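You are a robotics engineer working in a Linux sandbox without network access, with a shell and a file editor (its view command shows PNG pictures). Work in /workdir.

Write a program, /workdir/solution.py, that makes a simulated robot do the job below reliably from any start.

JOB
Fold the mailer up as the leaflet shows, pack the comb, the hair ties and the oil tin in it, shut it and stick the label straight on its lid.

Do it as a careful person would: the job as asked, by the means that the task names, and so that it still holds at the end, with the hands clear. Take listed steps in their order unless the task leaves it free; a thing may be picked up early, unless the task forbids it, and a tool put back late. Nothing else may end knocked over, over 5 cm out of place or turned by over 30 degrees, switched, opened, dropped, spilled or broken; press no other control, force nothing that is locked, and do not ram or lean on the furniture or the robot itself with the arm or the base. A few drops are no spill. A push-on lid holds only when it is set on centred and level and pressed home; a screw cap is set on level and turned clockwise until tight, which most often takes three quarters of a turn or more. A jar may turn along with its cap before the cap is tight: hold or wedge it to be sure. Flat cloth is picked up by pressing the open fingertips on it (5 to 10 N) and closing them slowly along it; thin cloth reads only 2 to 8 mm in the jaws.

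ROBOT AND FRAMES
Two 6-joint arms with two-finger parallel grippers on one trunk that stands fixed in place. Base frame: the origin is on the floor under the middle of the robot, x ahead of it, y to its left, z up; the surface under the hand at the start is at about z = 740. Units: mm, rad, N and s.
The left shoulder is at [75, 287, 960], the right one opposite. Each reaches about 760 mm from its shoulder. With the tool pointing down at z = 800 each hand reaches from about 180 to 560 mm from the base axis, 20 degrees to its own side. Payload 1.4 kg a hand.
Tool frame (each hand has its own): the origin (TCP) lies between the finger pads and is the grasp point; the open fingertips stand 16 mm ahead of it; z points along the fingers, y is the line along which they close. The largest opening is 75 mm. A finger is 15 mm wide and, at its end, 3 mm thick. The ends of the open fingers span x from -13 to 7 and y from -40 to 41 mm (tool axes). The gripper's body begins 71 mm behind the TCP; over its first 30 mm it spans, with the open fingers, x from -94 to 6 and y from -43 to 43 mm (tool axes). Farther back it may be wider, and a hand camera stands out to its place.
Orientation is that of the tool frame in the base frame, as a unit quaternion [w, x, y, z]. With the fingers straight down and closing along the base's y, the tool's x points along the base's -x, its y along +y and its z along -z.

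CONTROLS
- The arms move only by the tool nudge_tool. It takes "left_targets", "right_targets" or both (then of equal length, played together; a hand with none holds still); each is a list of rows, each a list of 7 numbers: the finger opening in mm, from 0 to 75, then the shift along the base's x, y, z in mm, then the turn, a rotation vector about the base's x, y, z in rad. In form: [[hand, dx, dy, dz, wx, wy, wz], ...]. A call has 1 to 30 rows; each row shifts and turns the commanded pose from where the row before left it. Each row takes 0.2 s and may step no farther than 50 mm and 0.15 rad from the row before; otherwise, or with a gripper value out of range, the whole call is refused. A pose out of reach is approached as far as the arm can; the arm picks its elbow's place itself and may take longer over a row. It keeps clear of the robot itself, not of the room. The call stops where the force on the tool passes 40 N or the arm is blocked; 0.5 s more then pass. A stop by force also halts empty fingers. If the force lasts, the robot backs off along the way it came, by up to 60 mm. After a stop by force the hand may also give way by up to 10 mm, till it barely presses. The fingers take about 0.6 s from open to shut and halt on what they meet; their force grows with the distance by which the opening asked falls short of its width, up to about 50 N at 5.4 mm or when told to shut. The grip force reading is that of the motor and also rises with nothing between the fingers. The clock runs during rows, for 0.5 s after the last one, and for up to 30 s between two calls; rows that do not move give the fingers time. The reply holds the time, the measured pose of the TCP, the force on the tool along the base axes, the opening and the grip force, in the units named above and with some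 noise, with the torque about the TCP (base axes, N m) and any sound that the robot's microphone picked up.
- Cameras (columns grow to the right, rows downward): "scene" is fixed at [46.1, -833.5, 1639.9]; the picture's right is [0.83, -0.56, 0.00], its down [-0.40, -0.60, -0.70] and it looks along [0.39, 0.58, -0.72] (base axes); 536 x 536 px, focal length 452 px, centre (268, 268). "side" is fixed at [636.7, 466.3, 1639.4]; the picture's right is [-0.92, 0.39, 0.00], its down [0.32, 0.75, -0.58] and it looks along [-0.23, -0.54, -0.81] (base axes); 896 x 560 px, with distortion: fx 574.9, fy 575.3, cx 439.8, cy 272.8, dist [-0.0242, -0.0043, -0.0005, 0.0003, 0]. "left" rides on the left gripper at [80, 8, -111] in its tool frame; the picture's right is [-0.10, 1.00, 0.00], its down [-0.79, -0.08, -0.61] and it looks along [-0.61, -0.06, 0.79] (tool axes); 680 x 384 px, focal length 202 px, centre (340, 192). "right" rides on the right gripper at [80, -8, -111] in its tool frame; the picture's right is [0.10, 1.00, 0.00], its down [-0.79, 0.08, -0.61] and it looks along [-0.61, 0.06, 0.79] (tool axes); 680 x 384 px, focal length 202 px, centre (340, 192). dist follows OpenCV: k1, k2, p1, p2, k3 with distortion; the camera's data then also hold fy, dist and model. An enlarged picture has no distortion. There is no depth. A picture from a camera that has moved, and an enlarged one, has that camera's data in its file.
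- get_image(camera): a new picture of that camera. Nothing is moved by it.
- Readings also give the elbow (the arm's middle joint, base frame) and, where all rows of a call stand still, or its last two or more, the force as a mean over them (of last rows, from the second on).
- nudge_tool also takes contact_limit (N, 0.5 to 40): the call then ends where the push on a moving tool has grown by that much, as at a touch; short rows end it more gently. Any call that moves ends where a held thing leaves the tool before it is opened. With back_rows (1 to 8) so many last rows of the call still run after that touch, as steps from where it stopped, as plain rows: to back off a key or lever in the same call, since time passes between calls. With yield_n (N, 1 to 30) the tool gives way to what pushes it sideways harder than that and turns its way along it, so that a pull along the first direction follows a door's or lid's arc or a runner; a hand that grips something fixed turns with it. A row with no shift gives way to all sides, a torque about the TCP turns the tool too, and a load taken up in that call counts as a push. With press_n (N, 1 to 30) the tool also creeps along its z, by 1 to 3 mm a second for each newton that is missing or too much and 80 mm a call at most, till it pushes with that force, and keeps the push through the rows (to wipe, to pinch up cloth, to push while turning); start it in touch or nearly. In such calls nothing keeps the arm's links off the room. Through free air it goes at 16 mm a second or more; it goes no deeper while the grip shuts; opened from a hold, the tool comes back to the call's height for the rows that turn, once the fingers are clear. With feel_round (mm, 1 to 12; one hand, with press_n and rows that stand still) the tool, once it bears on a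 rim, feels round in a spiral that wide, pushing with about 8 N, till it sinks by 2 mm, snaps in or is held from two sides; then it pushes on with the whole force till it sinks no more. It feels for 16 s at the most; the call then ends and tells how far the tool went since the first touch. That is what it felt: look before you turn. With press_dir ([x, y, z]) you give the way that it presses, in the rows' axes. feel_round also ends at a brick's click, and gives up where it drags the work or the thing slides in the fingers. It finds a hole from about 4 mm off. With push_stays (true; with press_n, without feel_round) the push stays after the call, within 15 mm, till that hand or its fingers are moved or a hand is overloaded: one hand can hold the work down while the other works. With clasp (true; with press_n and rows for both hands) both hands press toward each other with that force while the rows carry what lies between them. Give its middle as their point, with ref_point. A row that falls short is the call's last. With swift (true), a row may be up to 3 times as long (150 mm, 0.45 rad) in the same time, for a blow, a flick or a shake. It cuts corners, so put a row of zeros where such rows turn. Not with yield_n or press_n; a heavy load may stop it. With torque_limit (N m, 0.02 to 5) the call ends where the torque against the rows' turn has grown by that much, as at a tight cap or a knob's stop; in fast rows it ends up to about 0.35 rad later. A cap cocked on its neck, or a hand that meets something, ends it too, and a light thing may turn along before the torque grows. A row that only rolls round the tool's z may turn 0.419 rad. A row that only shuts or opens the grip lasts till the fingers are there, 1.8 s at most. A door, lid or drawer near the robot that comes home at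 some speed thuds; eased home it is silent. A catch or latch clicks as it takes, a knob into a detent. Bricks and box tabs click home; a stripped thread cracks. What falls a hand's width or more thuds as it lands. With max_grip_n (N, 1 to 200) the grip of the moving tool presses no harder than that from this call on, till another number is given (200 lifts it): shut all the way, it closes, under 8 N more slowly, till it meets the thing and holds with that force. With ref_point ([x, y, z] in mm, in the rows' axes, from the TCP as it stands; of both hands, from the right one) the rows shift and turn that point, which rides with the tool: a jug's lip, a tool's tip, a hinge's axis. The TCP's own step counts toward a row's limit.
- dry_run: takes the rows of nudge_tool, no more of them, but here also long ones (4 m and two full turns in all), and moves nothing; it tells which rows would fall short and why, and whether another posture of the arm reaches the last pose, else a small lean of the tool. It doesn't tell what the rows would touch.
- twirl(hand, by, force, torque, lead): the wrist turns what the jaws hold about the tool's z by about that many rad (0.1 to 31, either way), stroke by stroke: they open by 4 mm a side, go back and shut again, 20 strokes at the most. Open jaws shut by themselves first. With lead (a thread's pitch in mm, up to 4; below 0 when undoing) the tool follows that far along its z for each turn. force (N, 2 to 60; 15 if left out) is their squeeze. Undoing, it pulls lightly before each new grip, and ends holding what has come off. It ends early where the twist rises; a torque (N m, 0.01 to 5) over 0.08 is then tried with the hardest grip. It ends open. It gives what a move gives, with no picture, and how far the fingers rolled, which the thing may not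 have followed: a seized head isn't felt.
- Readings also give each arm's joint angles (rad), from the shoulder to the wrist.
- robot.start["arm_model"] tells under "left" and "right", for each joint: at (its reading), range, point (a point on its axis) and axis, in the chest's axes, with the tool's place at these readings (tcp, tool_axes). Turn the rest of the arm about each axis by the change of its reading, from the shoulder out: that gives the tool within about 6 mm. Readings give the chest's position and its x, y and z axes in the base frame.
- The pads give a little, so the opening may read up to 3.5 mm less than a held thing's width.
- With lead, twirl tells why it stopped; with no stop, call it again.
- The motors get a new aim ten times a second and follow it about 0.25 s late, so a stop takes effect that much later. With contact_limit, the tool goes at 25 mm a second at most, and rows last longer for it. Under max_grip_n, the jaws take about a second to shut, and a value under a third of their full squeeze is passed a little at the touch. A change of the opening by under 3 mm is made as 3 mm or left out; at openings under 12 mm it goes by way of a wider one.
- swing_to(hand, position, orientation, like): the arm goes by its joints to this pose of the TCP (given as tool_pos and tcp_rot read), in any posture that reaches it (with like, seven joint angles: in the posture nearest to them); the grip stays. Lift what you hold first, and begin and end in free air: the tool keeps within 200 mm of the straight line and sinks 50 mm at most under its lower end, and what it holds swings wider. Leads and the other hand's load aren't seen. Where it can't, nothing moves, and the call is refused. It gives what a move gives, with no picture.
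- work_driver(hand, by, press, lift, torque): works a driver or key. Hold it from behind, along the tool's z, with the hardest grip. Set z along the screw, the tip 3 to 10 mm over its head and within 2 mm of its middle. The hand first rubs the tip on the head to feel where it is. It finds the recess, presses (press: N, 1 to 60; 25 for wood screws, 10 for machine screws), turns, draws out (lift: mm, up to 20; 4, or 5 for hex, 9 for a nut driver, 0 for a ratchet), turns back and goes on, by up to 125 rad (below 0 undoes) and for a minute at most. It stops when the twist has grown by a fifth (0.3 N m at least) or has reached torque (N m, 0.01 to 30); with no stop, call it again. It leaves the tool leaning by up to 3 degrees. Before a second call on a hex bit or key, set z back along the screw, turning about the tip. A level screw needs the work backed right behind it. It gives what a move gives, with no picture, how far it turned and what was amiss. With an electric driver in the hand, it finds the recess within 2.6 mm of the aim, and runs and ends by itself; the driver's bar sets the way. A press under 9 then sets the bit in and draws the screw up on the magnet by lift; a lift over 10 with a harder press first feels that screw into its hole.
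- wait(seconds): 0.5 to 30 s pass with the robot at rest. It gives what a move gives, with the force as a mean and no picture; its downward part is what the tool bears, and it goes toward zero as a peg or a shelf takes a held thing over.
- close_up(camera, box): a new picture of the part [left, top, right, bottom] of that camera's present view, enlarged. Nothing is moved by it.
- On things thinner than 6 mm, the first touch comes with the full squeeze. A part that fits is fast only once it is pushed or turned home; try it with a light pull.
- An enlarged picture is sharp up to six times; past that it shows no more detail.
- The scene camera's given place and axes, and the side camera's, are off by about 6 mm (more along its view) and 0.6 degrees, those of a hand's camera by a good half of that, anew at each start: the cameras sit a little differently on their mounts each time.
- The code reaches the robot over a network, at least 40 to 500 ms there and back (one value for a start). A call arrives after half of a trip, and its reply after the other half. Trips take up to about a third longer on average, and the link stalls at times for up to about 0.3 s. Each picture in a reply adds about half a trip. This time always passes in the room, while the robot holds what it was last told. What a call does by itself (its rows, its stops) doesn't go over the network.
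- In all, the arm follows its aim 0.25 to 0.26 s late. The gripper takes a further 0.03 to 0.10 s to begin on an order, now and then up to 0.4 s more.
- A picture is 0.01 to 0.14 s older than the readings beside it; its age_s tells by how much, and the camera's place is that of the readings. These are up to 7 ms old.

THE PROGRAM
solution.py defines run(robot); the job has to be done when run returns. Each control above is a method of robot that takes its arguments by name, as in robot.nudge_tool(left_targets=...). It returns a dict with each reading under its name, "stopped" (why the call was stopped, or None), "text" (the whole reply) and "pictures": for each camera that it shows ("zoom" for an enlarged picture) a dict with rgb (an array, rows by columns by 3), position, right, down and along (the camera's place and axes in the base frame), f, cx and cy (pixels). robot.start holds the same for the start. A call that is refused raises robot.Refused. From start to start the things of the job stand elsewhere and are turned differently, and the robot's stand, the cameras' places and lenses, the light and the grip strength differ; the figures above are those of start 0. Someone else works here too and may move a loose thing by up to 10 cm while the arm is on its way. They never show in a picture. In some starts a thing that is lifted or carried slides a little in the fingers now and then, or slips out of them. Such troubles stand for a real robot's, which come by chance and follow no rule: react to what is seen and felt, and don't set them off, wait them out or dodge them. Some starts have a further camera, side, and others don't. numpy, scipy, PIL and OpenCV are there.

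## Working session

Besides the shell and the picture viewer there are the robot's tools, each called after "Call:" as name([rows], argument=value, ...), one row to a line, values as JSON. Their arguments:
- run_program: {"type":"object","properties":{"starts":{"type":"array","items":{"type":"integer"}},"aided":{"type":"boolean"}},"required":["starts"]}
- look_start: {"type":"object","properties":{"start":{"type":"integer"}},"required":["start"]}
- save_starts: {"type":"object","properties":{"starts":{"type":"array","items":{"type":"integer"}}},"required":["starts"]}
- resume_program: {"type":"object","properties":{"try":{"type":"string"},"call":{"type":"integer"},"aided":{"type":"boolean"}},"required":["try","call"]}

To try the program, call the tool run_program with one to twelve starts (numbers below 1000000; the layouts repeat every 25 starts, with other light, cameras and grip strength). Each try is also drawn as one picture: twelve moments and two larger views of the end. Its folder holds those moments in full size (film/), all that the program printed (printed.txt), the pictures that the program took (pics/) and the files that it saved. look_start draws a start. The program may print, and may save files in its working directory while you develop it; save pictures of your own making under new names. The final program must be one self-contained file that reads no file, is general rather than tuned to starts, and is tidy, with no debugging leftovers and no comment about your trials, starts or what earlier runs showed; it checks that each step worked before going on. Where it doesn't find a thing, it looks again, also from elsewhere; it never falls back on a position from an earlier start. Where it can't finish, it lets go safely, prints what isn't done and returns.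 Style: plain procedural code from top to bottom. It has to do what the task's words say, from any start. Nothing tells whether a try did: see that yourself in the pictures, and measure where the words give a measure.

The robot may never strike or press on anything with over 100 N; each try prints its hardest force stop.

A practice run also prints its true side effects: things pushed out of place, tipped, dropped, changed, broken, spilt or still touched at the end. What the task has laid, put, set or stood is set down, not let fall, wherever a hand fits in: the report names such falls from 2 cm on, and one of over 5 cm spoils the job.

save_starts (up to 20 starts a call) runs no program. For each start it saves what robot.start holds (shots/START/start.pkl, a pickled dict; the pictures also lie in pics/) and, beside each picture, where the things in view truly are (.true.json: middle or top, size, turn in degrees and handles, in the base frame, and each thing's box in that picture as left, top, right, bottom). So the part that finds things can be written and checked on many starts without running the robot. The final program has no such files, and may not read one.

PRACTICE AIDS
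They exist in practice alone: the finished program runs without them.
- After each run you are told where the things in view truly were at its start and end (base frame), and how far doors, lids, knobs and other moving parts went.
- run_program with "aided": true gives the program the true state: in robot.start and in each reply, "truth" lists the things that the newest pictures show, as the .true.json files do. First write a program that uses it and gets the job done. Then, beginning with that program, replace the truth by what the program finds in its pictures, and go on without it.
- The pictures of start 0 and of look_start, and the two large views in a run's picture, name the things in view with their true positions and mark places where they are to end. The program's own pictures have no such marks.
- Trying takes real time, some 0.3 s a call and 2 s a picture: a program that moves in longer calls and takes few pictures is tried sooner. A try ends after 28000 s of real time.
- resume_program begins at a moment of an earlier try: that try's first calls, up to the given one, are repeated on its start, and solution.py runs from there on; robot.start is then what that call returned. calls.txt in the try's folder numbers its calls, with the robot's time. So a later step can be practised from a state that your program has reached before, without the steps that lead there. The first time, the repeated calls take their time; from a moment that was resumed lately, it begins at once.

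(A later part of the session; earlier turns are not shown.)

```bash
cd /workdir && ls && ls dev tools && wc -l dev/*.py && grep -H "STOPPED\|FAILED\|IK short" runs/093*/out.txt | head -30; ls runs | tail -14
```

```text
__pycache__
dev
old
opt.json
pics
runs
shots
solution.py
start0
tools
view
dev:
box.py
cal.py
cal22.py
dbg.py
exp.py
goods.py
j1.py
j2.py
j3.py
j4.py
kin.py
main.py
mot.py
see.py
vis.py

tools:
behind.py
blob.py
col.py
common.py
docs.py
e40.py
e41.py
e42.py
final.py
geo.py
kp.py
lab.py
last.sh
lay.py
log.py
mk.sh
mock.py
mont.py
off.py
out.sh
plan.py
reach.py
sub.py
t1.py
t10.py
t11.py
t12.py
t13.py
t14.py
t15.py
t16.py
t17.py
t18.py
t19.py
t2.py
t20.py
t21.py
t22.py
t3.py
t30.py
t31.py
t32.py
t33.py
t34.py
t35.py
t36.py
t37.py
t4.py
t5.py
t6.py
t7.py
t8.py
t9.py
top.py
top2.py
v1.py
v10.py
v11.py
v12.py
v2.py
v3.py
v4.py
v5.py
v6.py
v7.py
v8.py
v9.py
   55 dev/box.py
   22 dev/cal.py
    2 dev/cal22.py
   57 dev/dbg.py
    1 dev/exp.py
   39 dev/goods.py
  121 dev/j1.py
  236 dev/j2.py
  107 dev/j3.py
   69 dev/j4.py
   51 dev/kin.py
   32 dev/main.py
  239 dev/mot.py
  124 dev/see.py
  152 dev/vis.py
 1307 total
runs/093_start514/out.txt:179/282 STOPPED stopped in row 28 (left hand): the force on the tool passed its limit at 40 N (the reading
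runs/093_start514/out.txt:764/1474 STOPPED stopped in row 9 (left hand): the held thing left the tool; the commanded pose is now the 
runs/093_start514/out.txt:766/1480 STOPPED stopped in row 8 (left hand): the held thing left the tool; the commanded pose is now the 
runs/093_start515/out.txt:736/1395 STOPPED stopped in row 10 (left hand): the held thing left the tool; the commanded pose is now the
runs/093_start517/out.txt:822/1437 STOPPED stopped in row 9 (left hand): the held thing left the tool; the commanded pose is now the 
runs/093_start518/out.txt:208/270 STOPPED stopped in row 3 (left hand): the force on the tool passed its limit at 40 N (the readings
runs/093_start518/out.txt:611/1020 STOPPED stopped in row 20 (left hand): the held thing left the tool; the commanded pose is now the
runs/093_start519/out.txt:215/282 STOPPED stopped in row 3 (left hand): the force on the tool passed its limit at 40 N (the readings
runs/093_start519/out.txt:662/1084 STOPPED stopped in row 3 (left hand): the held thing left the tool; the commanded pose is now the 
runs/093_start519/out.txt:679/1110 STOPPED stopped in row 24 (left hand): the held thing left the tool; the commanded pose is now the
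runs/093_start519/out.txt:698/1134 STOPPED stopped in row 3 (left hand): the arm was blocked; the commanded pose is now the measured 
runs/093_start519/out.txt:749/1206 IK short right 8.1 [ 451.8 -135.6  856.8] [  18.8   41.3   75.1   73.2   69.8 -116.3]
runs/093_start519/out.txt:754/1210 IK short right 11.2 [ 452.8 -133.6  841.8] [  19.1   42.7   76.1   71.    69.9 -116.3]
runs/093_start519/out.txt:754/1210 IK short right 11.1 [ 452.8 -133.6  796.8] [  19.1   46.2   80.6   62.9   69.9 -116.3]
runs/093_start519/out.txt:756/1215 IK short right 11.1 [ 452.8 -133.6  801.8] [  19.1   45.8   80.2   63.8   69.9 -116.3]
runs/093_start519/out.txt:877/1456 STOPPED stopped in row 7 (left hand): the held thing left the tool; the commanded pose is now the 
runs/093_start522/out.txt:766/1259 STOPPED stopped in row 8 (left hand): the held thing left the tool; the commanded pose is now the 
runs/093_start522/out.txt:769/1268 STOPPED stopped in row 9 (left hand): the held thing left the tool; the commanded pose is now the 
runs/093_start524/out.txt:766/1248 STOPPED stopped in row 9 (left hand): the held thing left the tool; the commanded pose is now the 
runs/093_start524/out.txt:768/1252 STOPPED stopped in row 8 (left hand): the held thing left the tool; the commanded pose is now the 
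runs/093_start524/out.txt:831/1348 FAILED lay_label the controller broke the call off; the robot may have moved ['lay_label', 'withdraw', 'swing', 'play', 'call', '_answer']
runs/093_start524/out.txt:867/1376 FAILED lay_label the controller broke the call off; the robot may have moved ['lay_label', 'peel', 'swing', 'play', 'call', '_answer']
runs/093_start527/out.txt:228/328 STOPPED stopped in row 3 (left hand): the force on the tool passed its limit at 40 N (the readings
runs/093_start534/out.txt:350/414 STOPPED stopped in row 25 (left hand): the force on the tool passed its limit at 40 N (the reading
runs/093_start534/out.txt:373/443 STOPPED stopped in row 3 (left hand): the force on the tool passed its limit at 40 N (the readings
runs/093_start538/out.txt:780/1457 STOPPED stopped in row 8 (left hand): the held thing left the tool; the commanded pose is now the 
runs/093_start546/out.txt:239/318 STOPPED stopped in row 3 (left hand): the force on the tool passed its limit at 40 N (the readings
runs/093_start546/out.txt:786/1334 STOPPED stopped in row 10 (left hand): the held thing left the tool; the commanded pose is now the
runs/093_start546/out.txt:788/1338 STOPPED stopped in row 7 (left hand): the held thing left the tool; the commanded pose is now the 
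092_start536
092_start586
093_start514
093_start515
093_start517
093_start518
093_start519
093_start520
093_start522
093_start524
093_start527
093_start534
093_start538
093_start546
```

```bash
cd /workdir && python3 tools/log.py 093_start524 'laying the label' | cut -c1-260 | tail -60
```

```text
== 093_start524
783/1289 MARK laying the label cpu 53 23:22:50
787/1289 FOUND label [547.3 -288.8] -90 mis 1.6 err [-3 -3 -1] pic 378
787/1289 peel (50, 57)
788/1295 RESYNC 8.8
793/1302 pinch label r [279 -26 81] e [1 3 6] F [-3 1 4] w 0.0 o [-2 -3 -1] B [2 0 0] fw=89 lid=91 rlw=94 tf=88
804/1311 LOOK74 scrilesi r8 n885 s0.80 b0.9 mv [0 0 0] err [-3 0 0] 
811/1319 SEELABEL [[9.0, 5.8, -3.2, 1.8], [9.2, 6.0, -3.2, 1.8]]
811/1319 LABEL seen [22 0 -4] 39 [815.0, 867.0] bw=91 fw=89 llw=94 lid=91 rlw=94 tf=88
811/1319 EDGES {'scene': [0.19, -6.61], 'right': [0.05, -6.09], 'left': [0.25, -3.19], 'side': [0.2, -6.66]}
812/1319 ROLL 16.327717 6.5
818/1324 SEELABEL [[2.8, 0.4, 0.3, 1.0], [2.9, 0.3, 0.2, 1.0]]
818/1324 LABEL seen [17 3 0] 38 [813.0, 863.0] bw=91 fw=89 llw=94 lid=91 tf=88
818/1324 EDGES {'scene': [0.16, 0.3], 'right': [0.05, -3.73], 'left': [0.26, -0.73], 'side': [0.18, 0.35]}
819/1324 ROLL 16.3241 0.2
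820/1327 LABEL laid [19 2 0] 30 [807.0, 848.0] bw=91 fw=89 llw=94 lid=91 rlw=94 tf=88
821/1329 RESYNC 9.9
825/1335 LABEL pressed [19 1 -1] 38 [807.0, 846.0] bw=91 fw=89 llw=94 lid=91 rlw=94 tf=89
827/1339 LABEL out [19 -4 -1] 2 [804.0, 808.0] bw=91 fw=89 lid=91 rlw=94 tf=88
831/1348 FAILED lay_label the controller broke the call off; the robot may have moved ['lay_label', 'withdraw', 'swing', 'play', 'call', '_answer']
839/1365 RESYNC 12.0
867/1376 FOUND label [390.8 -35. ] -60 mis 3.6 err [-17 4 -4] pic 420
867/1376 peel (50, 57)
867/1376 FAILED lay_label the controller broke the call off; the robot may have moved ['lay_label', 'peel', 'swing', 'play', 'call', '_answer']
875/1397 RESYNC 42.6
```

```bash
cd /workdir && cat dev/mot.py
```

```text
HANDS=('left','right')
SIDE={'left':-1,'right':1}
OTHER={'left':'right','right':'left'}
TABLE=740.
TIP=A(0,0,16)
BIAS=np.radians([0.1,-0.1,-0.25,0.05,0.08,0.08])
PLAY=np.radians([0.14,0.07,0.05,0.05,0.12,0.05])
STIFF=A(80,80,80,10,10,10)*1000
ARM={}; S={}
def band(a,q):
    """Joint friction, as the angle by which each joint trails its command."""
    M,P,X=fk(a,q,True)
    mass=[(1,(P[1]+P[2])/2,1.5),(2,(P[2]+P[3])/2,1.0),(3,(P[3]+P[4])/2,0.45),(4,P[5],0.4),(5,(M@[-35,0,-100,1])[:3],0.7)]
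    load=A([abs(sum(m*(X[j,1]*(p-P[j])[0]-X[j,0]*(p-P[j])[1]) for k,p,m in mass if k>=j)) for j in range(6)])*0.00981
    return np.radians(A(0.3,0.3,0.35,0.72,0.55,0.55)+A(0,0.11,0.11,0.22,0.1,0)*load)
def setup(robot):
    first={name:lens(p,cam_T(p)) for name,p in robot.start['pictures'].items()}
    S.update(robot=robot,r=robot.start,clicks=0,B=None,bends={},fast={},blocks=[],edge=WORLD,goods={},lenses=first,fixes={},slack={})
    for h in HANDS:
        a=ARM[h]=make_arm(robot.start,h); G=pose(robot.start,h)
        a.update(cmd=G,q=a['at'].copy(),qd=a['at'].copy(),lead=np.zeros(6),extra=np.zeros(6),w=75.,sent=75.,push=np.zeros(3),pivot=TIP,lost=False,cal=np.zeros(18),load=[])
        a['cam']=np.linalg.inv(G)@cam_T(robot.start['pictures'][h])
def true_fk(h,q,cal=None):
    a=ARM[h]; c=a['cal'] if cal is None else cal; R=rot(np.radians(c[9:12])); o=a['pt'][0]
    return T(R,o-R@o+c[6:9])@fk(a,q+np.radians(c[:6]))
def true_ik(h,G,q):
    a=ARM[h]; c=a['cal']; R=rot(np.radians(c[9:12])); o=a['pt'][0]; dq=np.radians(c[:6])
    q,e=ik(a,np.linalg.inv(T(R,o-R@o+c[6:9]))@G,q+dq,dq)
    return q-dq,e
def mount(h,cal=None):
    c=ARM[h]['cal'] if cal is None else cal
    return ARM[h]['cam']@T(rot(np.radians(c[15:18])),c[12:15])
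def here(h): return true_fk(h,ARM[h]['q'])
def aim(h): return true_fk(h,ARM[h]['qd'])
def pt(M,p): return np.asarray(p,float)@M[:3,:3].T+M[:3,3]
def mix(Ma,Mb,t,pivot=TIP):
    R=rot(rvec(Mb[:3,:3]@Ma[:3,:3].T)*t)@Ma[:3,:3]
    return T(R,pt(Ma,pivot)*(1-t)+pt(Mb,pivot)*t-R@pivot)
def gap(Ma,Mb): return np.linalg.norm(Ma[:3,3]-Mb[:3,3]),np.linalg.norm(rvec(Mb[:3,:3]@Ma[:3,:3].T))
def take(r):
    S['r']=r
    for h in HANDS: ARM[h]['q']=A(r[h+'_joint angles'])[J]
    S['clicks']+=sum(line.count('click') for line in r['text'].splitlines() if line.startswith('heard'))
    note(r)
def hold(seconds): take(S['robot'].wait(seconds=seconds))
def width(h): return S['r'][h+'_width']
def insist(holds,trouble):
    if not holds: raise RuntimeError(trouble)
def state(h): a=ARM[h]; return a['qd'],a['w'],a['push'],a['pivot']
def rows_to(states):
    """Rows that take the hands to these states (joints, opening, push, its point), allowing for friction and load."""
    steps={}
    for h,(q,w,push,pivot) in states.items():
        a=ARM[h]; b=band(a,q)
        a['extra']*=np.exp(-np.abs(q-a['qd'])/0.03)
        a.update(lead=np.clip(a['lead']+8*(q-a['qd'])/b,-1,1),qd=q,push=push,pivot=pivot)
        if abs(w-a['sent'])>=3 or w==a['w']: a['sent']=w
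        M,P,X=fk(a,q,True); give=np.cross(X,pt(M,pivot)-P)@push/STIFF
        G=fk(a,np.clip(q+a['lead']*b+BIAS+a['extra']+give,a['lo']+0.012,a['hi']-0.012))
        steps[h]=np.r_[G[:3,3]-a['cmd'][:3,3],rvec(G[:3,:3]@a['cmd'][:3,:3].T)]; a.update(cmd=G,w=w)
    k=int(max(max(np.linalg.norm(s[:3])/49,np.linalg.norm(s[3:])/0.147) for s in steps.values()))+1
    return [{h:[float(ARM[h]['sent']),*map(float,s/k)] for h,s in steps.items()}]*k
def play(tracks,rest=2,**limits):
    """Plays the hands' tracks of states. After a jolt has stopped them, it takes them up again, twice at most."""
    count=max(map(len,tracks.values()))+rest; i=jolts=0; rows=[]
    while i<count or rows:
        while i<count and len(rows)<30:
            rows+=[(i,row) for row in rows_to({h:t[min(i,len(t)-1)] for h,t in tracks.items()})]; i+=1
        sent,rows=rows[:30],rows[30:]
        r=S['robot'].nudge_tool(**{h+'_targets':[row[h] for _,row in sent] for h in tracks},**limits); take(r)
        short=re.search(r'out of reach[^\n]*?row (\d+)',r['text'])
        if not r['stopped'] and not short: continue
        found=short or re.search(r'row (\d+)',r['stopped']); k=min(int(found[1]),len(sent)) if found else len(sent)
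        idle={h:[state(h)] for h in HANDS if h not in tracks}
        for h in HANDS if r['stopped'] else tracks:
            a=ARM[h]; G=pose(r,h)
            if not r['stopped']:
                G=a['cmd'].copy(); a['lost']=True
                for _,row in reversed(sent[k:]+rows): G=T(rot(row[h][4:]).T@G[:3,:3],G[:3,3]-row[h][1:4])
            a.update(cmd=G,qd=a['q'].copy(),lead=np.zeros(6),extra=np.zeros(6),push=np.zeros(3))
        jolts+=1
        if jolts>2 or 'contact_limit' in limits: return False
        i=sent[k-1][0]; rows=[]
        if r['stopped']: tracks={**tracks,**idle}
        else: i=min(i+1,count-1)
        for t in (0.25,0.5,0.75) if r['stopped'] else ():
            now={h:v[min(i,len(v)-1)] for h,v in tracks.items()}
            rows+=[(i,row) for row in rows_to({h:(ARM[h]['q']+(q-ARM[h]['q'])*t,w,push*t,pivot) for h,(q,w,push,pivot) in now.items()})]
    return True
def way(G,w=None,push=(0,0,0),pivot=TIP):
    """A waypoint: tool pose, opening, force to bear with, and the tool point that travels straight."""
    return dict(G=G,w=w,push=A(push),pivot=A(pivot))
def move(speed=30,rest=2,limits={},**paths):
    """Moves the hands through their waypoints, at so many mm a row."""
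    paths={h:[way(aim(h),ARM[h]['w'],ARM[h]['push'])]+(p if isinstance(p,list) else [p]) for h,p in paths.items()}
    tracks={h:[] for h in paths}; count=max(map(len,paths.values()))
    for p in paths.values(): p+=[p[-1]]*(count-len(p))
    for i in range(count-1):
        n=1
        for p in paths.values():
            a,b=p[i],p[i+1]; b=p[i+1]=dict(b,w=a['w'] if b['w'] is None else b['w'])
            far=np.linalg.norm(pt(a['G'],b['pivot'])-pt(b['G'],b['pivot']))
            n=max(n,int(np.ceil(max(far/speed,gap(a['G'],b['G'])[1]/min(0.12,speed*0.008),np.linalg.norm(a['push']-b['push'])/4))))
        for h,p in paths.items():
            a,b=p[i],p[i+1]
            for t in np.arange(1,n+1)/n:
                q,e=true_ik(h,mix(a['G'],b['G'],t,b['pivot']),tracks[h][-1][0] if tracks[h] else ARM[h]['qd'])
                tracks[h].append((q,a['w']+(b['w']-a['w'])*t,a['push']+(b['push']-a['push'])*t,b['pivot']))
            if e>2: say('IK short',h,e,b['G'][:3,3],np.degrees(q)) #dbg
            insist(e<20,f'the {h} hand cannot reach its work')
    return play(tracks,rest,**limits)
def solve(h,G):
    """Joint angles for a pose, elbow up, and what is left of the miss."""
    best=None
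    for seed in [ARM[h]['qd']]+[A(0.7,0.7,1.3,0.8,1.57,roll) for roll in (0.7,-1.5,1.9)]:
        q,e=true_ik(h,G,seed)
        if best is None or e<best[1]: best=q,e
        if e<1: break
    return best
def resync(h):
    """After a row has fallen short, puts the commanded pose back where it is reckoned to be."""
    a=ARM[h]
    if not a['lost']: return
    G=fk(a,a['q']); x,y,z,w=Rot.from_matrix(G[:3,:3]).as_quat()
    try: take(S['robot'].swing_to(hand=h,position=G[:3,3].tolist(),orientation=[w,x,y,z],like=list(S['r'][h+'_joint angles'])))
    except S['robot'].Refused: return
    a.update(cmd=G,qd=a['q'].copy(),lead=np.zeros(6),extra=np.zeros(6),lost=False)
def spheres(h,Q,w):
    """Balls (middle, radius) that cover hand and arm, for each row of joint angles."""
    M,P,X=fk(ARM[h],Q+np.radians(ARM[h]['cal'][:6]),True)
    parts=[(x,s*y,z,r) for s in (1,-1) for x,y,z,r in ((0,w/2,13,5),(-6,w/2+2,-2,11),(-16,w/2+4,-24,21),(-20,20,-66,28),(-68,20,-66,28))]
    parts=A(parts+[(-44,0,z,32) for z in (-105,-135,-165)]+[(20,0,-115,8),(50,0,-115,8),(82,-8*SIDE[h],-116,22)]+ARM[h]['load'])
    C=np.einsum('nij,kj->kni',M[:,:3,:3],parts[:,:3])+M[:,:3,3]
    motor=X[4]*np.sign(((P[4]-C[12])*X[4]).sum(-1,keepdims=True))
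    links=[C[12]+motor*45,C[12]+motor*62]+[P[2]+(P[3]-P[2])*k for k in np.linspace(0,1,7)]
    return np.concatenate([C,A(links)]).transpose(1,0,2),np.r_[parts[:,3],[34]*len(links)]
def arm_balls():
    """Balls (x, y, z, radius) that roughly fill both arms as they stand."""
    balls=[]
    for h in HANDS:
        q=ARM[h]['q']; middles,radii=spheres(h,q[None],ARM[h]['w']); P=fk(ARM[h],q,True)[1]
        balls+=[*np.c_[middles[0],radii*0.9],*((*p,34) for p in np.linspace(P[1],P[2],8))]
    return balls
PLATFORM=np.eye(4),(-500,-900,0),(157,900,845)
def distance(C,blocks):
    """How far points are from these blocks (frame, low corner, high corner)."""
    local=[((C-M[:3,3])@M[:3,:3],lo,hi) for M,lo,hi in blocks]
    return np.min([np.linalg.norm(L-np.clip(L,lo,hi),axis=-1) for L,lo,hi in local],0)
def room(h,Q,w):
    """How far the arm stays from the robot, the table, each panel and each block, for each row of joint angles."""
    C,r=spheres(h,Q,w); o=OTHER[h]; D,s=spheres(o,ARM[o]['q'][None],ARM[o]['w'])
    card=[] if S['B'] is None else [(M,(*p[3].min(0),0),(*p[3].max(0),3)) for M,p in zip(panel_frames(S['B'],S['bends']),PANELS.values())]
    apart=[distance(C,[PLATFORM])-18,(np.linalg.norm(C[:,:,None]-D[0],axis=-1)-s).min(-1)-10,C[...,2]-TABLE-15]
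    return (A(apart+[distance(C,[block]) for block in card+S['blocks']])-r).min(2).T
def reachable(h,*waypoints,spare=12):
    """Whether the arm gets to these waypoints with its joints off their stops, clear of the platform and the feeder."""
    a=ARM[h]
    for wp in waypoints:
        outward=unit((wp['G'][:3,3]-a['pt'][0])*(1,1,0)); q,e=solve(h,wp['G'])
        if e>1 or np.minimum(q-a['lo'],a['hi']-q).min()<0.07 or true_ik(h,T(None,outward*spare)@wp['G'],q)[1]>1: return False
        C,r=spheres(h,q[None],wp['w'] or 0)
        if (np.minimum(distance(C,[PLATFORM])-18,distance(C,[PLATFORM]+S['blocks']))-r)[0,10:].min()<10: return False
    return True
def joint_line(points):
    steps=[int(np.ceil((np.abs(b-a)/A(.08,.08,.1,.13,.13,.14)).max()))+1 for a,b in zip(points,points[1:])]
    return np.vstack([np.linspace(a,b,n+1)[1:] for a,b,n in zip(points,points[1:],steps)])
def route(h,q1,w):
    """Joint angles that lead to q1 round all that stands in the way."""
    a=ARM[h]; q0=a['qd']; ends=room(h,A([q0,q1]),w); luck=np.random.default_rng(0)
    def rated(via):
        Q=joint_line([q0,*via,q1]); gone=np.cumsum(np.abs(np.diff(np.vstack([q0,Q]),axis=0))@A(1,1,1,.6,.6,.3))[:,None]
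        wanted=np.minimum(np.minimum(ends[0]+45*gone,ends[1]+45*(gone[-1]-gone))-3,30)
        tight=np.maximum(wanted-room(h,Q,w),0).max()
        return dict(via=via,tight=tight,cost=tight+3*gone.max())
    def cheaper(*plans): return min(plans,key=lambda plan:plan['cost'])
    def improved(via):
        plan=rated(A(via))
        for i in range(700 if plan['tight'] else 0):
            change=luck.normal(size=(2,6))*luck.choice([.04,.12,.3])*(luck.random((2,6))<.5)
            plan=cheaper(plan,rated(np.clip(plan['via']+change,a['lo']+.12,a['hi']-.12)))
            if i>300 and plan['tight']<1: break
        return plan
    best=improved(np.linspace(q0,q1,4)[1:3])
    if best['tight']>6:
        say('route first',h,best['tight'],ends.min(1)) #dbg
        rest=solve(h,REST[h]['G'])[0]; high=[true_ik(h,T(None,(0,0,150))@true_fk(h,q),q)[0] for q in (q0,q1)]
        best=cheaper(best,*(improved(via) for via in (high,[high[0],rest],[rest,high[1]])))
    if best['tight']>3: say('route',h,best['tight'],ends.min(1),[f.name for f in traceback.extract_stack()][-4:-2]) #dbg
    insist(best['tight']<28,f'the {h} hand has no free way')
    return joint_line([q0,*best['via'],q1])
def swing(rest=1,**goals):
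    """Takes each hand in turn to a waypoint in free air."""
    for h,goal in goals.items():
        resync(h); q,e=solve(h,goal['G']); a=ARM[h]; w=a['w'] if goal['w'] is None else goal['w']
        if e>2: say('IK short',h,e,goal['G'][:3,3],np.degrees(q)) #dbg
        insist(e<20,f'the {h} hand cannot reach its work')
        if np.abs(q-a['q']).max()<0.03 and abs(w-a['w'])<3: continue
        play({h:[(q,w,np.zeros(3),TIP) for q in route(h,q,max(w,a['w']))]},rest)
        a['lost']|=bool(gap(here(h),aim(h))[0]>8)
        if a['lost']:
            say('RESYNC',gap(here(h),aim(h))[0]) #dbg
            resync(h); move(**{h:goal})
def grip(h,w,force=200,rest=4):
    a=ARM[h]; play({h:[(a['qd'],w,a['push'],a['pivot'])]},rest,max_grip_n=force)
    return width(h)
def trim(*hands,tol=1.5,tries=4):
    """Works off what friction has left between the hands and their aims."""
    for _ in range(tries):
        off=[h for h in hands if gap(here(h),aim(h))[0]>tol]
        if not off: return
        for h in off:
            a=ARM[h]; e=a['qd']-a['q']; big=np.abs(e)>np.radians([0.08,0.1,0.1,0.2,0.25,0.4])
            slip=np.sign(e)*band(a,a['qd']); extra=np.where(e*a['lead']>0,a['extra']+0.8*e+0.05*slip,-0.35*slip)
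            a.update(extra=np.where(big,extra,a['extra']),lead=np.where(big,np.sign(e),a['lead']))
        play({h:[state(h)] for h in off},2)
def tool(z,x):
    z=unit(z); x=unit(A(x)-z*(z@A(x))); return A([x,np.cross(z,x),z]).T
def lean(azimuth,tilt):
    """The direction that points to this azimuth, so many degrees off straight down."""
    a,t=np.radians([azimuth,tilt]); return A(np.cos(a)*np.sin(t),np.sin(a)*np.sin(t),-np.cos(t))
def toward(azimuth): return lean(azimuth,90)
def hand(F,p,z,x,w=0,finger=None,push=(0,0,0)):
    """A waypoint in frame F, which may be mirrored: fingertips at p, pointing along z, camera toward x.
    With finger, the fingertip that lies toward that direction goes to p."""
    R=tool(F[:3,:3]@A(z),F[:3,:3]@A(x)); pivot=TIP
    if finger is not None: pivot=A(0,np.sign(R[:,1]@F[:3,:3]@A(finger))*w/2,16)
    return way(T(R,pt(F,p)-R@pivot),w,F[:3,:3]@A(push),pivot)
def shifted(wp,by,**changes): return dict(wp,G=T(None,by)@wp['G'],**{'push':np.zeros(3),**changes})
def rise(by,speed,*hands): move(speed,0,**{h:way(T(None,(0,0,by))@aim(h)) for h in hands})
def lift_off(*hands,by=70): rise(4,8,*hands); rise(by,20,*hands)
WORLD=T(None,(0,0,TABLE))
def mirror(B,s): return B@np.diag([s,1,1,1.])
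def station(x,y,yaw): return T(Rz(yaw),(x,y,TABLE))
def between(B0,B1,t): return mix(B0,B1,np.clip(t,0,1),np.zeros(3))
def offset(F0,F1):
    """How far apart two frames on the table are, in mm and degrees."""
    return np.linalg.norm(F1[:2,3]-F0[:2,3]),abs(heading(F0[:3,:3].T@F1[:3,0]))
REST={'left':way(T(Rz(-20)@DOWN,(300,330,960))),'right':way(T(Rz(20)@DOWN,(280,-300,960)))}
def withdraw(*hands): swing(**{h:REST[h] for h in hands})
```

```bash
cd /workdir && cat dev/j4.py dev/main.py dev/dbg.py; sed -n 820,880p runs/093_start524/out.txt | cut -c1-330
```

```text
def pale_edge(shot,F,span):
    """How plainly a picture shows something pale to end near this span of the frame's x axis, and by how many degrees that edge is turned."""
    turn,shift,x=np.meshgrid(np.arange(-16,16.1,.25),np.arange(-14,14,.25),np.linspace(*span,23),indexing='ij')
    def paleness(out):
        points=pt(F,np.stack([x,shift+x*np.tan(np.radians(turn))+out,0*x],-1).reshape(len(x),-1,3))
        rgb=sample(shot['rgb'],project(shot,points)[0]).reshape(*x.shape,3)
        return np.clip(rgb[...,1]/(rgb[...,0]+1),.6,1.05)
    step=(paleness(-.6)-paleness(.6)).mean(-1)
    return step.max(),np.average(turn[...,0],weights=np.maximum(step-0.85*step.max(),1e-12))
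def label_roll(F,free):
    """By how many degrees the label in the right hand dips along its x axis. That hand's camera sees its free side edge on."""
    shot=snap('right',F[:3,3],70); plain,roll=pale_edge(shot,F@T(Rx(-90),(0,-40,0)),(2*free,26*free)) if shot else (0,0); say('ROLL',plain*100,float(roll))
    return roll*(plain>0.15)
def see_label(F):
    """How far the label is shifted within the plane of the frame F, where it is expected, and turned as seen from above; or None."""
    middle=station(500,0,0); flat=middle@T(None,(0,0,SIZES['label'][2]))@np.linalg.inv(F); shots=snaps(F[:3,3],70)
    seen=[patch for shot in shots for patch in blobs(dict(shot,C=flat@shot['C']),'label') if offset(middle,patch[1])[0]<30]
    misfit,G=min(seen,key=lambda patch:patch[0],default=(99,None)); saw_label(F,seen)
    shift=G[:3,3]-middle[:3,3] if misfit<16 else np.zeros(3); far_end=T(Rz(heading(F[:3,0])),pt(F,(shift[0],40,0)))
    edges={shot['name']:pale_edge(shot,far_end,(-22,22)) for shot in shots}; say('EDGES',{n:np.round(e,2).tolist() for n,e in edges.items()})
    plain,turn=edges['left'] if edges.get('left',(0,))[0]>0.14 else max(edges.values())
    if plain>0.14: return shift,turn
    if misfit<16: return shift,heading(G[:3,0])%180-90
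def at_label(L,az,tilt,back=0,up=0,w=0):
    """The pinch on the label's free end in the feeder, from this azimuth."""
    return hand(L,A(-19*toward(az)[0],-24,75+up)-toward(az)*back,lean(az,tilt),toward(az-90 if az<100 else az+90),w)
def with_label(F,az,w=0,back=0):
    """The same pinch, with the label flat between the jaws in the frame F."""
    return hand(F,A(-19*toward(az)[0],-24,0)-toward(az)*back,toward(az),toward(az-90 if az<100 else az+90),w)
def label_place(B): return B@T(None,(20,-3,66))
def over_lid(B,up,bow=34):
    """The label's frame when it slopes down to its place on the lid, its far edge so high over that."""
    return label_place(B)@T(None,(0,40,up))@T(Rx(-bow))@T(None,(0,-64,0))@T(Rx(bow-34))@T(None,(0,24,0))
def peel():
    """Takes the label off the feeder with the right hand. Gives the azimuth of the pinch."""
    for _ in range(4):
        withdraw('right'); find_feeder(S['label']); L=S['label']
        ways=[(az,tilt) for tilt in (57,48,64,40) for az in (50,70,90,130,110)]
        side=next((side for side in ways if reachable('right',at_label(L,*side),at_label(L,*side,30),at_label(L,*side,0,90))),None)
        insist(side,'the label is out of reach'); say('peel',side)
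        swing(2,right=at_label(L,*side,30,5,34)); move(8,2,right=at_label(L,*side,w=34)); trim('right'); grip('right',0,200,3); rep('pinch label','right')
        move(5,1,right=at_label(L,*side,3,20)); move(8,1,right=at_label(L,*side,0,90))
        left=spot(snaps(pt(L,(0,0,75)),90),'label',L)
        if left is None or offset(L,left)[0]>20: return side[0]
    raise RuntimeError('the label will not come off the feeder')
def lay_label():
    """Fetches the label, lines it up over the lid, sets its far edge down, has the left hand press that, and lets it fall flat."""
    az=peel(); ARM['right']['load']=[(0,0,45,35)]; swing(right=with_label(over_lid(S['B'],60),az)); ARM['right']['load']=[]
    B=look(); L=label_place(B); free=1 if az<100 else -1; slip=T(Rz(-3.5*free),(3*free,0,0))
    def held(up,bow=34,w=0,back=0): return with_label(over_lid(B,up,bow)@np.linalg.inv(slip),az,w,back)
    def tip(z,force=0): return hand(L,(0,32,z),lean(-15,20),toward(150),push=(0,0,-force))
    swing(3,left=hand(L,(-30,45,130),lean(-5,22),toward(160),75)); seen=False
    for _ in range(5):
        move(8,2,right=[held(35),held(12)]); trim('right'); F=over_lid(B,12); sight=see_label(F)
        if sight is None: continue
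        seen=True; shift,turn=sight; roll=label_roll(F,free); slip=slip@T(Rz((turn-roll*F[2,1])/F[2,2])@Ry(roll),shift)
        if np.linalg.norm(shift)<2.5 and abs(turn)<1.2 and abs(roll)<2: break
    insist(seen,'the label is not in the hand'); bow=np.clip(24-free*np.degrees(slip[2,0]),24,34)
    move(3,2,right=[held(0),held(0,bow)]); label_truth('laid')
    swing(left=tip(50)); move(8,1,left=tip(8)); move(2,2,left=[tip(2),tip(1,3)]); label_truth('pressed')
    grip('right',12,200,2); move(4,2,right=held(0,bow,12,30)); label_truth('out'); move(10,1,right=held(50,bow,12,70)); lift_off('left'); withdraw(*HANDS)
def press_label():
    """Presses the label down all along, and checks that it lies straight."""
    tilt=np.clip((math.dist(look()[:2,3],ARM['right']['pt'][0,:2])-420)/3,15,35)
    def dab(y,z,force=0): return hand(label_place(S['B']),(0,y,z),lean(90,tilt),toward(-90),32,push=(0,0,-force))
    swing(2,right=dab(35,40)); look()
    for y in range(35,-36,-10): move(5,1,right=[dab(y,8),dab(y,1),dab(y,0,8)]); move(5,0,right=dab(y,8))
    lift_off('right'); withdraw('right'); peer('left',label_place(S['B'])[:3,3],0); sight=see_label(label_place(look())); label_truth('end')
    insist(sight and abs(sight[1])<6,'the label is not seen to lie straight on the lid')
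def let_go():
    """Sets down or frees whatever the hands hold or press, and takes them away."""
    for h in HANDS:
        try:
            ARM[h]['load']=[]; resync(h); move(8,0,**{h:way(here(h))})
            if ARM[h]['w']==0 and width(h)>30: move(8,1,{'contact_limit':12},**{h:way(T(None,(0,0,TABLE+7-pt(here(h),TIP)[2]))@here(h))})
            grip(h,min(75,width(h)+30),200,2); move(12,0,**{h:way(aim(h)@T(None,(0,0,-50)))}); withdraw(h)
        except Exception as trouble: print(f'The {h} hand stays where it is: {trouble}.')
def side_panels(h): return [(name,SIDE[h]) for name in ('back ear','front ear','outer','top','inner')]
STEPS=(('finding the things',survey,(),()),('putting the goods aside',clear_table,(),()),('the front wall',raise_front,(),['front']),('the back wall',raise_back,(),['back']),
       ('the right side',fold_side,['right'],side_panels('right')),('the left side',fold_side,['left'],side_panels('left')),
       ('packing',pack,(),()),('the wings',fold_wings,(),[('wing',1),('wing',-1)]),('shutting the lid',shut,(),['lid','flap']),('laying the label',lay_label,(),()),('pressing the label down',press_label,(),()))
def carry_out(step,arguments,panels):
    """Does a step. If it goes wrong, lets go, looks how its panels now stand and does it once more. Gives the trouble that is left, or None."""
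    trouble=None
    for _ in range(2):
        try:
            if trouble and step is not survey: look({name:(S['bends'].get(name,0),20) for name in panels},HANDS,30)
            step(*arguments); return None
        except Exception as error:
            failed(step.__name__,error)
            trouble=trouble or error; let_go()
    return trouble
def run(robot):
    """Does the whole job, step by step."""
    first=begin(robot,STEPS) #dbg
    #final setup(robot)
    for k,step in enumerate(STEPS):
        if k<first: continue #dbg
        mark(step[0]); trouble=carry_out(*step[1:])
        if trouble: print(f'Stopped: {trouble}. Not done: '+', '.join(name for name,*_ in STEPS[k:])+'.'); return
    withdraw(*HANDS); mark('end')
import os,pickle,time,json,traceback
np.set_printoptions(suppress=True,linewidth=250,precision=1)
TRUTH={}; OPT=json.load(open('/workdir/opt.json'))
def say(*a):
    with open('out.txt','a') as f: print('%d/%.0f'%(S.get('calls',0),S.get('clock',0)),*[np.round(x,1) if isinstance(x,(np.ndarray,float)) else x for x in a],file=f)
def note(r,cam=None):
    S['calls']=S.get('calls',0)+1; S['clock']=r.get('clock',S.get('clock',0))
    for t in r.get('truth') or []: TRUTH[t['name']]=dict(t,at=S['calls'])
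    if r.get('stopped'): say('STOPPED',r['stopped'][:90])
    x=[l[:170] for l in r['text'].split('\n') if l and not l.startswith(('clock','left_','right_','chest','stops so far','stopped in','left joints','right joints','truth'))]
    if x and 'left_width' in r: say('TEXT',x)
    if cam: S['npic']=S.get('npic',0)+1
def short(n): return ''.join(w[0] for w in n.split()[1:]) if n!='mailer lid' else 'lid'
def angles(): return ' '.join(('%s=%.0f'%(short(n),t['now'])) for n,t in sorted(TRUTH.items()) if 'now' in t and not (S.get('late') and abs(t['now']-90)<5 and re.search('ear|er wall|top',n)) and abs(t['now'])>2 and t['at']==S['calls'])
def tpose(n):
    t=TRUTH[n]; return S.get('off',np.eye(4))@T(Rz(t['yaw']),(*t['centre'][:2],740))
def dB(B,B1): t=np.linalg.inv(B)@B1; return A(t[0,3],t[1,3],heading(t[:3,0])).round().astype(int)
def tie_truth(n):
    if TRUTH: S['off']=np.eye(4); say('views',n,'frame off',dB(S['B'],tpose('mailer'))); S['off']=S['B']@np.linalg.inv(tpose('mailer'))
def rep(tag,h):
    I=np.linalg.inv(S['B']); p=TIP; f=lambda v:v.round().astype(int)
    say(tag,h[0],f(pt(I@here(h),p)),'e',f(pt(I@here(h),p)-pt(I@aim(h),p)),'F',f(I[:3,:3]@A(S['r'][h+'_ft_force'])),'w',width(h),'o',f(pt(I@here(OTHER[h]),p)-pt(I@aim(OTHER[h]),p)),'B',dB(S['B'],tpose('mailer')) if TRUTH else '',angles())
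def key(n):
    w=n.split()[1:]; s={'left':-1,'right':1}.get(w[0]); n=' '.join(w[1:] if s else w)
    n={'front wall':'front','back wall':'back','tuck flap':'flap','outer wall':'outer','inner wall':'inner','wall top':'top','lid wing':'wing'}.get(n,n)
    return (n,s) if s else n
def nm(k): return k if isinstance(k,str) else k[0].replace(' ear','E')+'-+'[k[1]>0]
def saw(fit,spread,wide):
    tb={key(n):t['now'] for n,t in TRUTH.items() if 'now' in t and t['at']>S['calls']-5}
    o=' '.join('%s %.0f(%.0f)%s'%(nm(k),fit['bends'][k],fit['doubt'][k],'/%.0f'%tb[k] if k in tb else '') for k in NAMES[1:] if k in spread or k in tb and abs(tb[k]-fit['bends'][k])>5)
    S['looks']=S.get('looks',0)+1
    say('LOOK%d'%S['looks'],''.join(s['name'][:2] for s in fit['shots']),'r%d n%d s%.2f b%.1f'%(wide,fit['count'],fit['share'],fit['blur']),'mv',dB(S['B'],fit['B']),'err',dB(tpose('mailer'),fit['B']) if TRUTH else '',o)
    pickle.dump(dict(npic=S['npic'],shots=[{k:s[k] for k in('name','C','f','centre','size','slack')} for s in fit['shots']],C0=[camera_pose(s['name']) for s in fit['shots']],B=fit['B'],bends=fit['bends'],B0=S['B'],bends0=S['bends'],spread=spread,wide=wide,balls=arm_balls(),Bt=tpose('mailer') if TRUTH else None,tb=tb),open('looks.pkl','ab'))
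def found(name,F):
    say('FOUND',name,F[:2,3],round(heading(F[:3,0])),'mis %.1f'%S['misfit'],'err',dB(tpose(name),F) if name in TRUTH else '','pic',S['npic']); return F
def goods_truth(name):
    if TRUTH: say('IN',name,dB(tpose('mailer'),tpose(name)),TRUTH[name]['centre'][2],TRUTH[name]['tilt'])
def mark(name):
    say('MARK',name,'cpu %.0f'%time.process_time(),time.strftime('%H:%M:%S'))
    if name=='packing': S['late']=1
    pickle.dump((ARM,{k:v for k,v in S.items() if k not in('robot','r')},TRUTH),open('mark_%s.pkl'%name.replace(' ','_'),'wb'))
    if name==OPT.get('stop'): raise SystemExit
def failed(name,trouble):
    say('FAILED',name,trouble,[f.name for f in traceback.extract_tb(trouble.__traceback__)][1:])
    if OPT.get('halt'): raise SystemExit
def begin(robot,steps):
    if 'arm_model' in robot.start and robot.start['clock']<1: setup(robot); S['calls']=-1; note(robot.start); return 0
    arm,st,tr=pickle.load(open('/workdir/runs/%s/mark_%s.pkl'%(OPT['run'],OPT['from'].replace(' ','_')),'rb')); ARM.update(arm); S.update({'fast':{},**st},robot=robot,r=robot.start,npic=0); TRUTH.update(tr)
    return [s[0] for s in steps].index(OPT.get('as',OPT['from']))
def label_truth(tag):
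    if TRUTH: t=TRUTH['label']; say('LABEL',tag,dB(tpose('mailer'),tpose('label')),t['tilt'],t['foot_top_z'],angles())
def saw_label(F,seen):
    say('SEELABEL',[np.round([m,*(G[:2,3]-(500,0)),heading(G[:3,0])%180-90],1).tolist() for m,G in sorted(seen,key=lambda p:p[0])[:2]]); label_truth('seen')
    pickle.dump(dict(npic=S['npic'],F=F,C={n:camera_pose(n) for n in S['lenses']},balls=arm_balls()),open('labels.pkl','ab'))
def rp(tag,h):
    I=np.linalg.inv(S['B']); f=lambda v:','.join(map(str,v.round().astype(int))); k=h[0]
    say(tag,f(pt(I@here(h),TIP)),'e',f(pt(I@here(h),TIP)-pt(I@aim(h),TIP)),'F',f(I[:3,:3]@A(S['r'][h+'_ft_force'])),'w',width(h),S['r'][h+'_finger_force'],'B',f(dB(S['B'],tpose('mailer'))),' '.join(x for x in angles().split() if re.match('bw|fw|lid|%s(iw|ow|wt)'%k,x)))
```

```bash
cd /workdir && ls runs/093_start524 runs/093_start524/* | head -40; sed -n 1,5p runs/093_start524/calls.txt; grep -n "broke" -r runs/093_start524/*.txt | cut -c1-300; grep -l "broke the call" runs/*/out.txt; sed -n 826,840p runs/093_start524/calls.txt | cut -c1-400; echo; sed -n 862,875p runs/093_start524/calls.txt | cut -c1-400
```

```text
runs/093_start524/calls.txt
runs/093_start524/film.png
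runs/093_start524/labels.pkl
runs/093_start524/looks.pkl
runs/093_start524/mark_finding_the_things.pkl
runs/093_start524/mark_laying_the_label.pkl
runs/093_start524/mark_packing.pkl
runs/093_start524/mark_putting_the_goods_aside.pkl
runs/093_start524/mark_shutting_the_lid.pkl
runs/093_start524/mark_the_back_wall.pkl
runs/093_start524/mark_the_front_wall.pkl
runs/093_start524/mark_the_left_side.pkl
runs/093_start524/mark_the_right_side.pkl
runs/093_start524/mark_the_wings.pkl
runs/093_start524/out.txt
runs/093_start524/printed.txt
runs/093_start524/solution.py

runs/093_start524:
calls.txt
film
film.png
labels.pkl
looks.pkl
mark_finding_the_things.pkl
mark_laying_the_label.pkl
mark_packing.pkl
mark_putting_the_goods_aside.pkl
mark_shutting_the_lid.pkl
mark_the_back_wall.pkl
mark_the_front_wall.pkl
mark_the_left_side.pkl
mark_the_right_side.pkl
mark_the_wings.pkl
out.txt
pics
printed.txt
solution.py

runs/093_start524/film:
1 3.2 s nudge_tool
2 7.0 s nudge_tool
3 7.0 s close_up
4 7.2 s close_up
5 7.3 s close_up
runs/093_start524/out.txt:260:831/1348 FAILED lay_label the controller broke the call off; the robot may have moved ['lay_label', 'withdraw', 'swing', 'play', 'call', '_answer']
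runs/093_start524/out.txt:265:867/1376 FAILED lay_label the controller broke the call off; the robot may have moved ['lay_label', 'peel', 'swing', 'play', 'call', '_answer']
runs/093_start524/printed.txt:1:Stopped: the controller broke the call off; the robot may have moved. Not done: laying the label, pressing the label down.
runs/093_start524/out.txt
826 1336.6 s nudge_tool
827 1339.2 s nudge_tool
828 1341.6 s nudge_tool
829 1342.6 s nudge_tool
830 1344.0 s nudge_tool
831 1347.8 s nudge_tool
832 1353.7 s nudge_tool
833 1355.0 s nudge_tool
834 1356.6 s nudge_tool
835 1358.6 s nudge_tool
836 1359.7 s nudge_tool
837 1361.1 s nudge_tool
838 1362.7 s nudge_tool
839 1364.7 s nudge_tool
840 1365.5 s swing_to

862 1373.1 s close_up
863 1376.2 s nudge_tool
864 1376.2 s close_up
865 1376.4 s close_up
866 1376.5 s close_up
867 1376.6 s close_up
868 1382.4 s nudge_tool
869 1383.8 s nudge_tool
870 1385.4 s nudge_tool
871 1387.3 s nudge_tool
872 1389.3 s nudge_tool
873 1390.7 s nudge_tool
874 1392.3 s nudge_tool
875 1396.7 s nudge_tool
```

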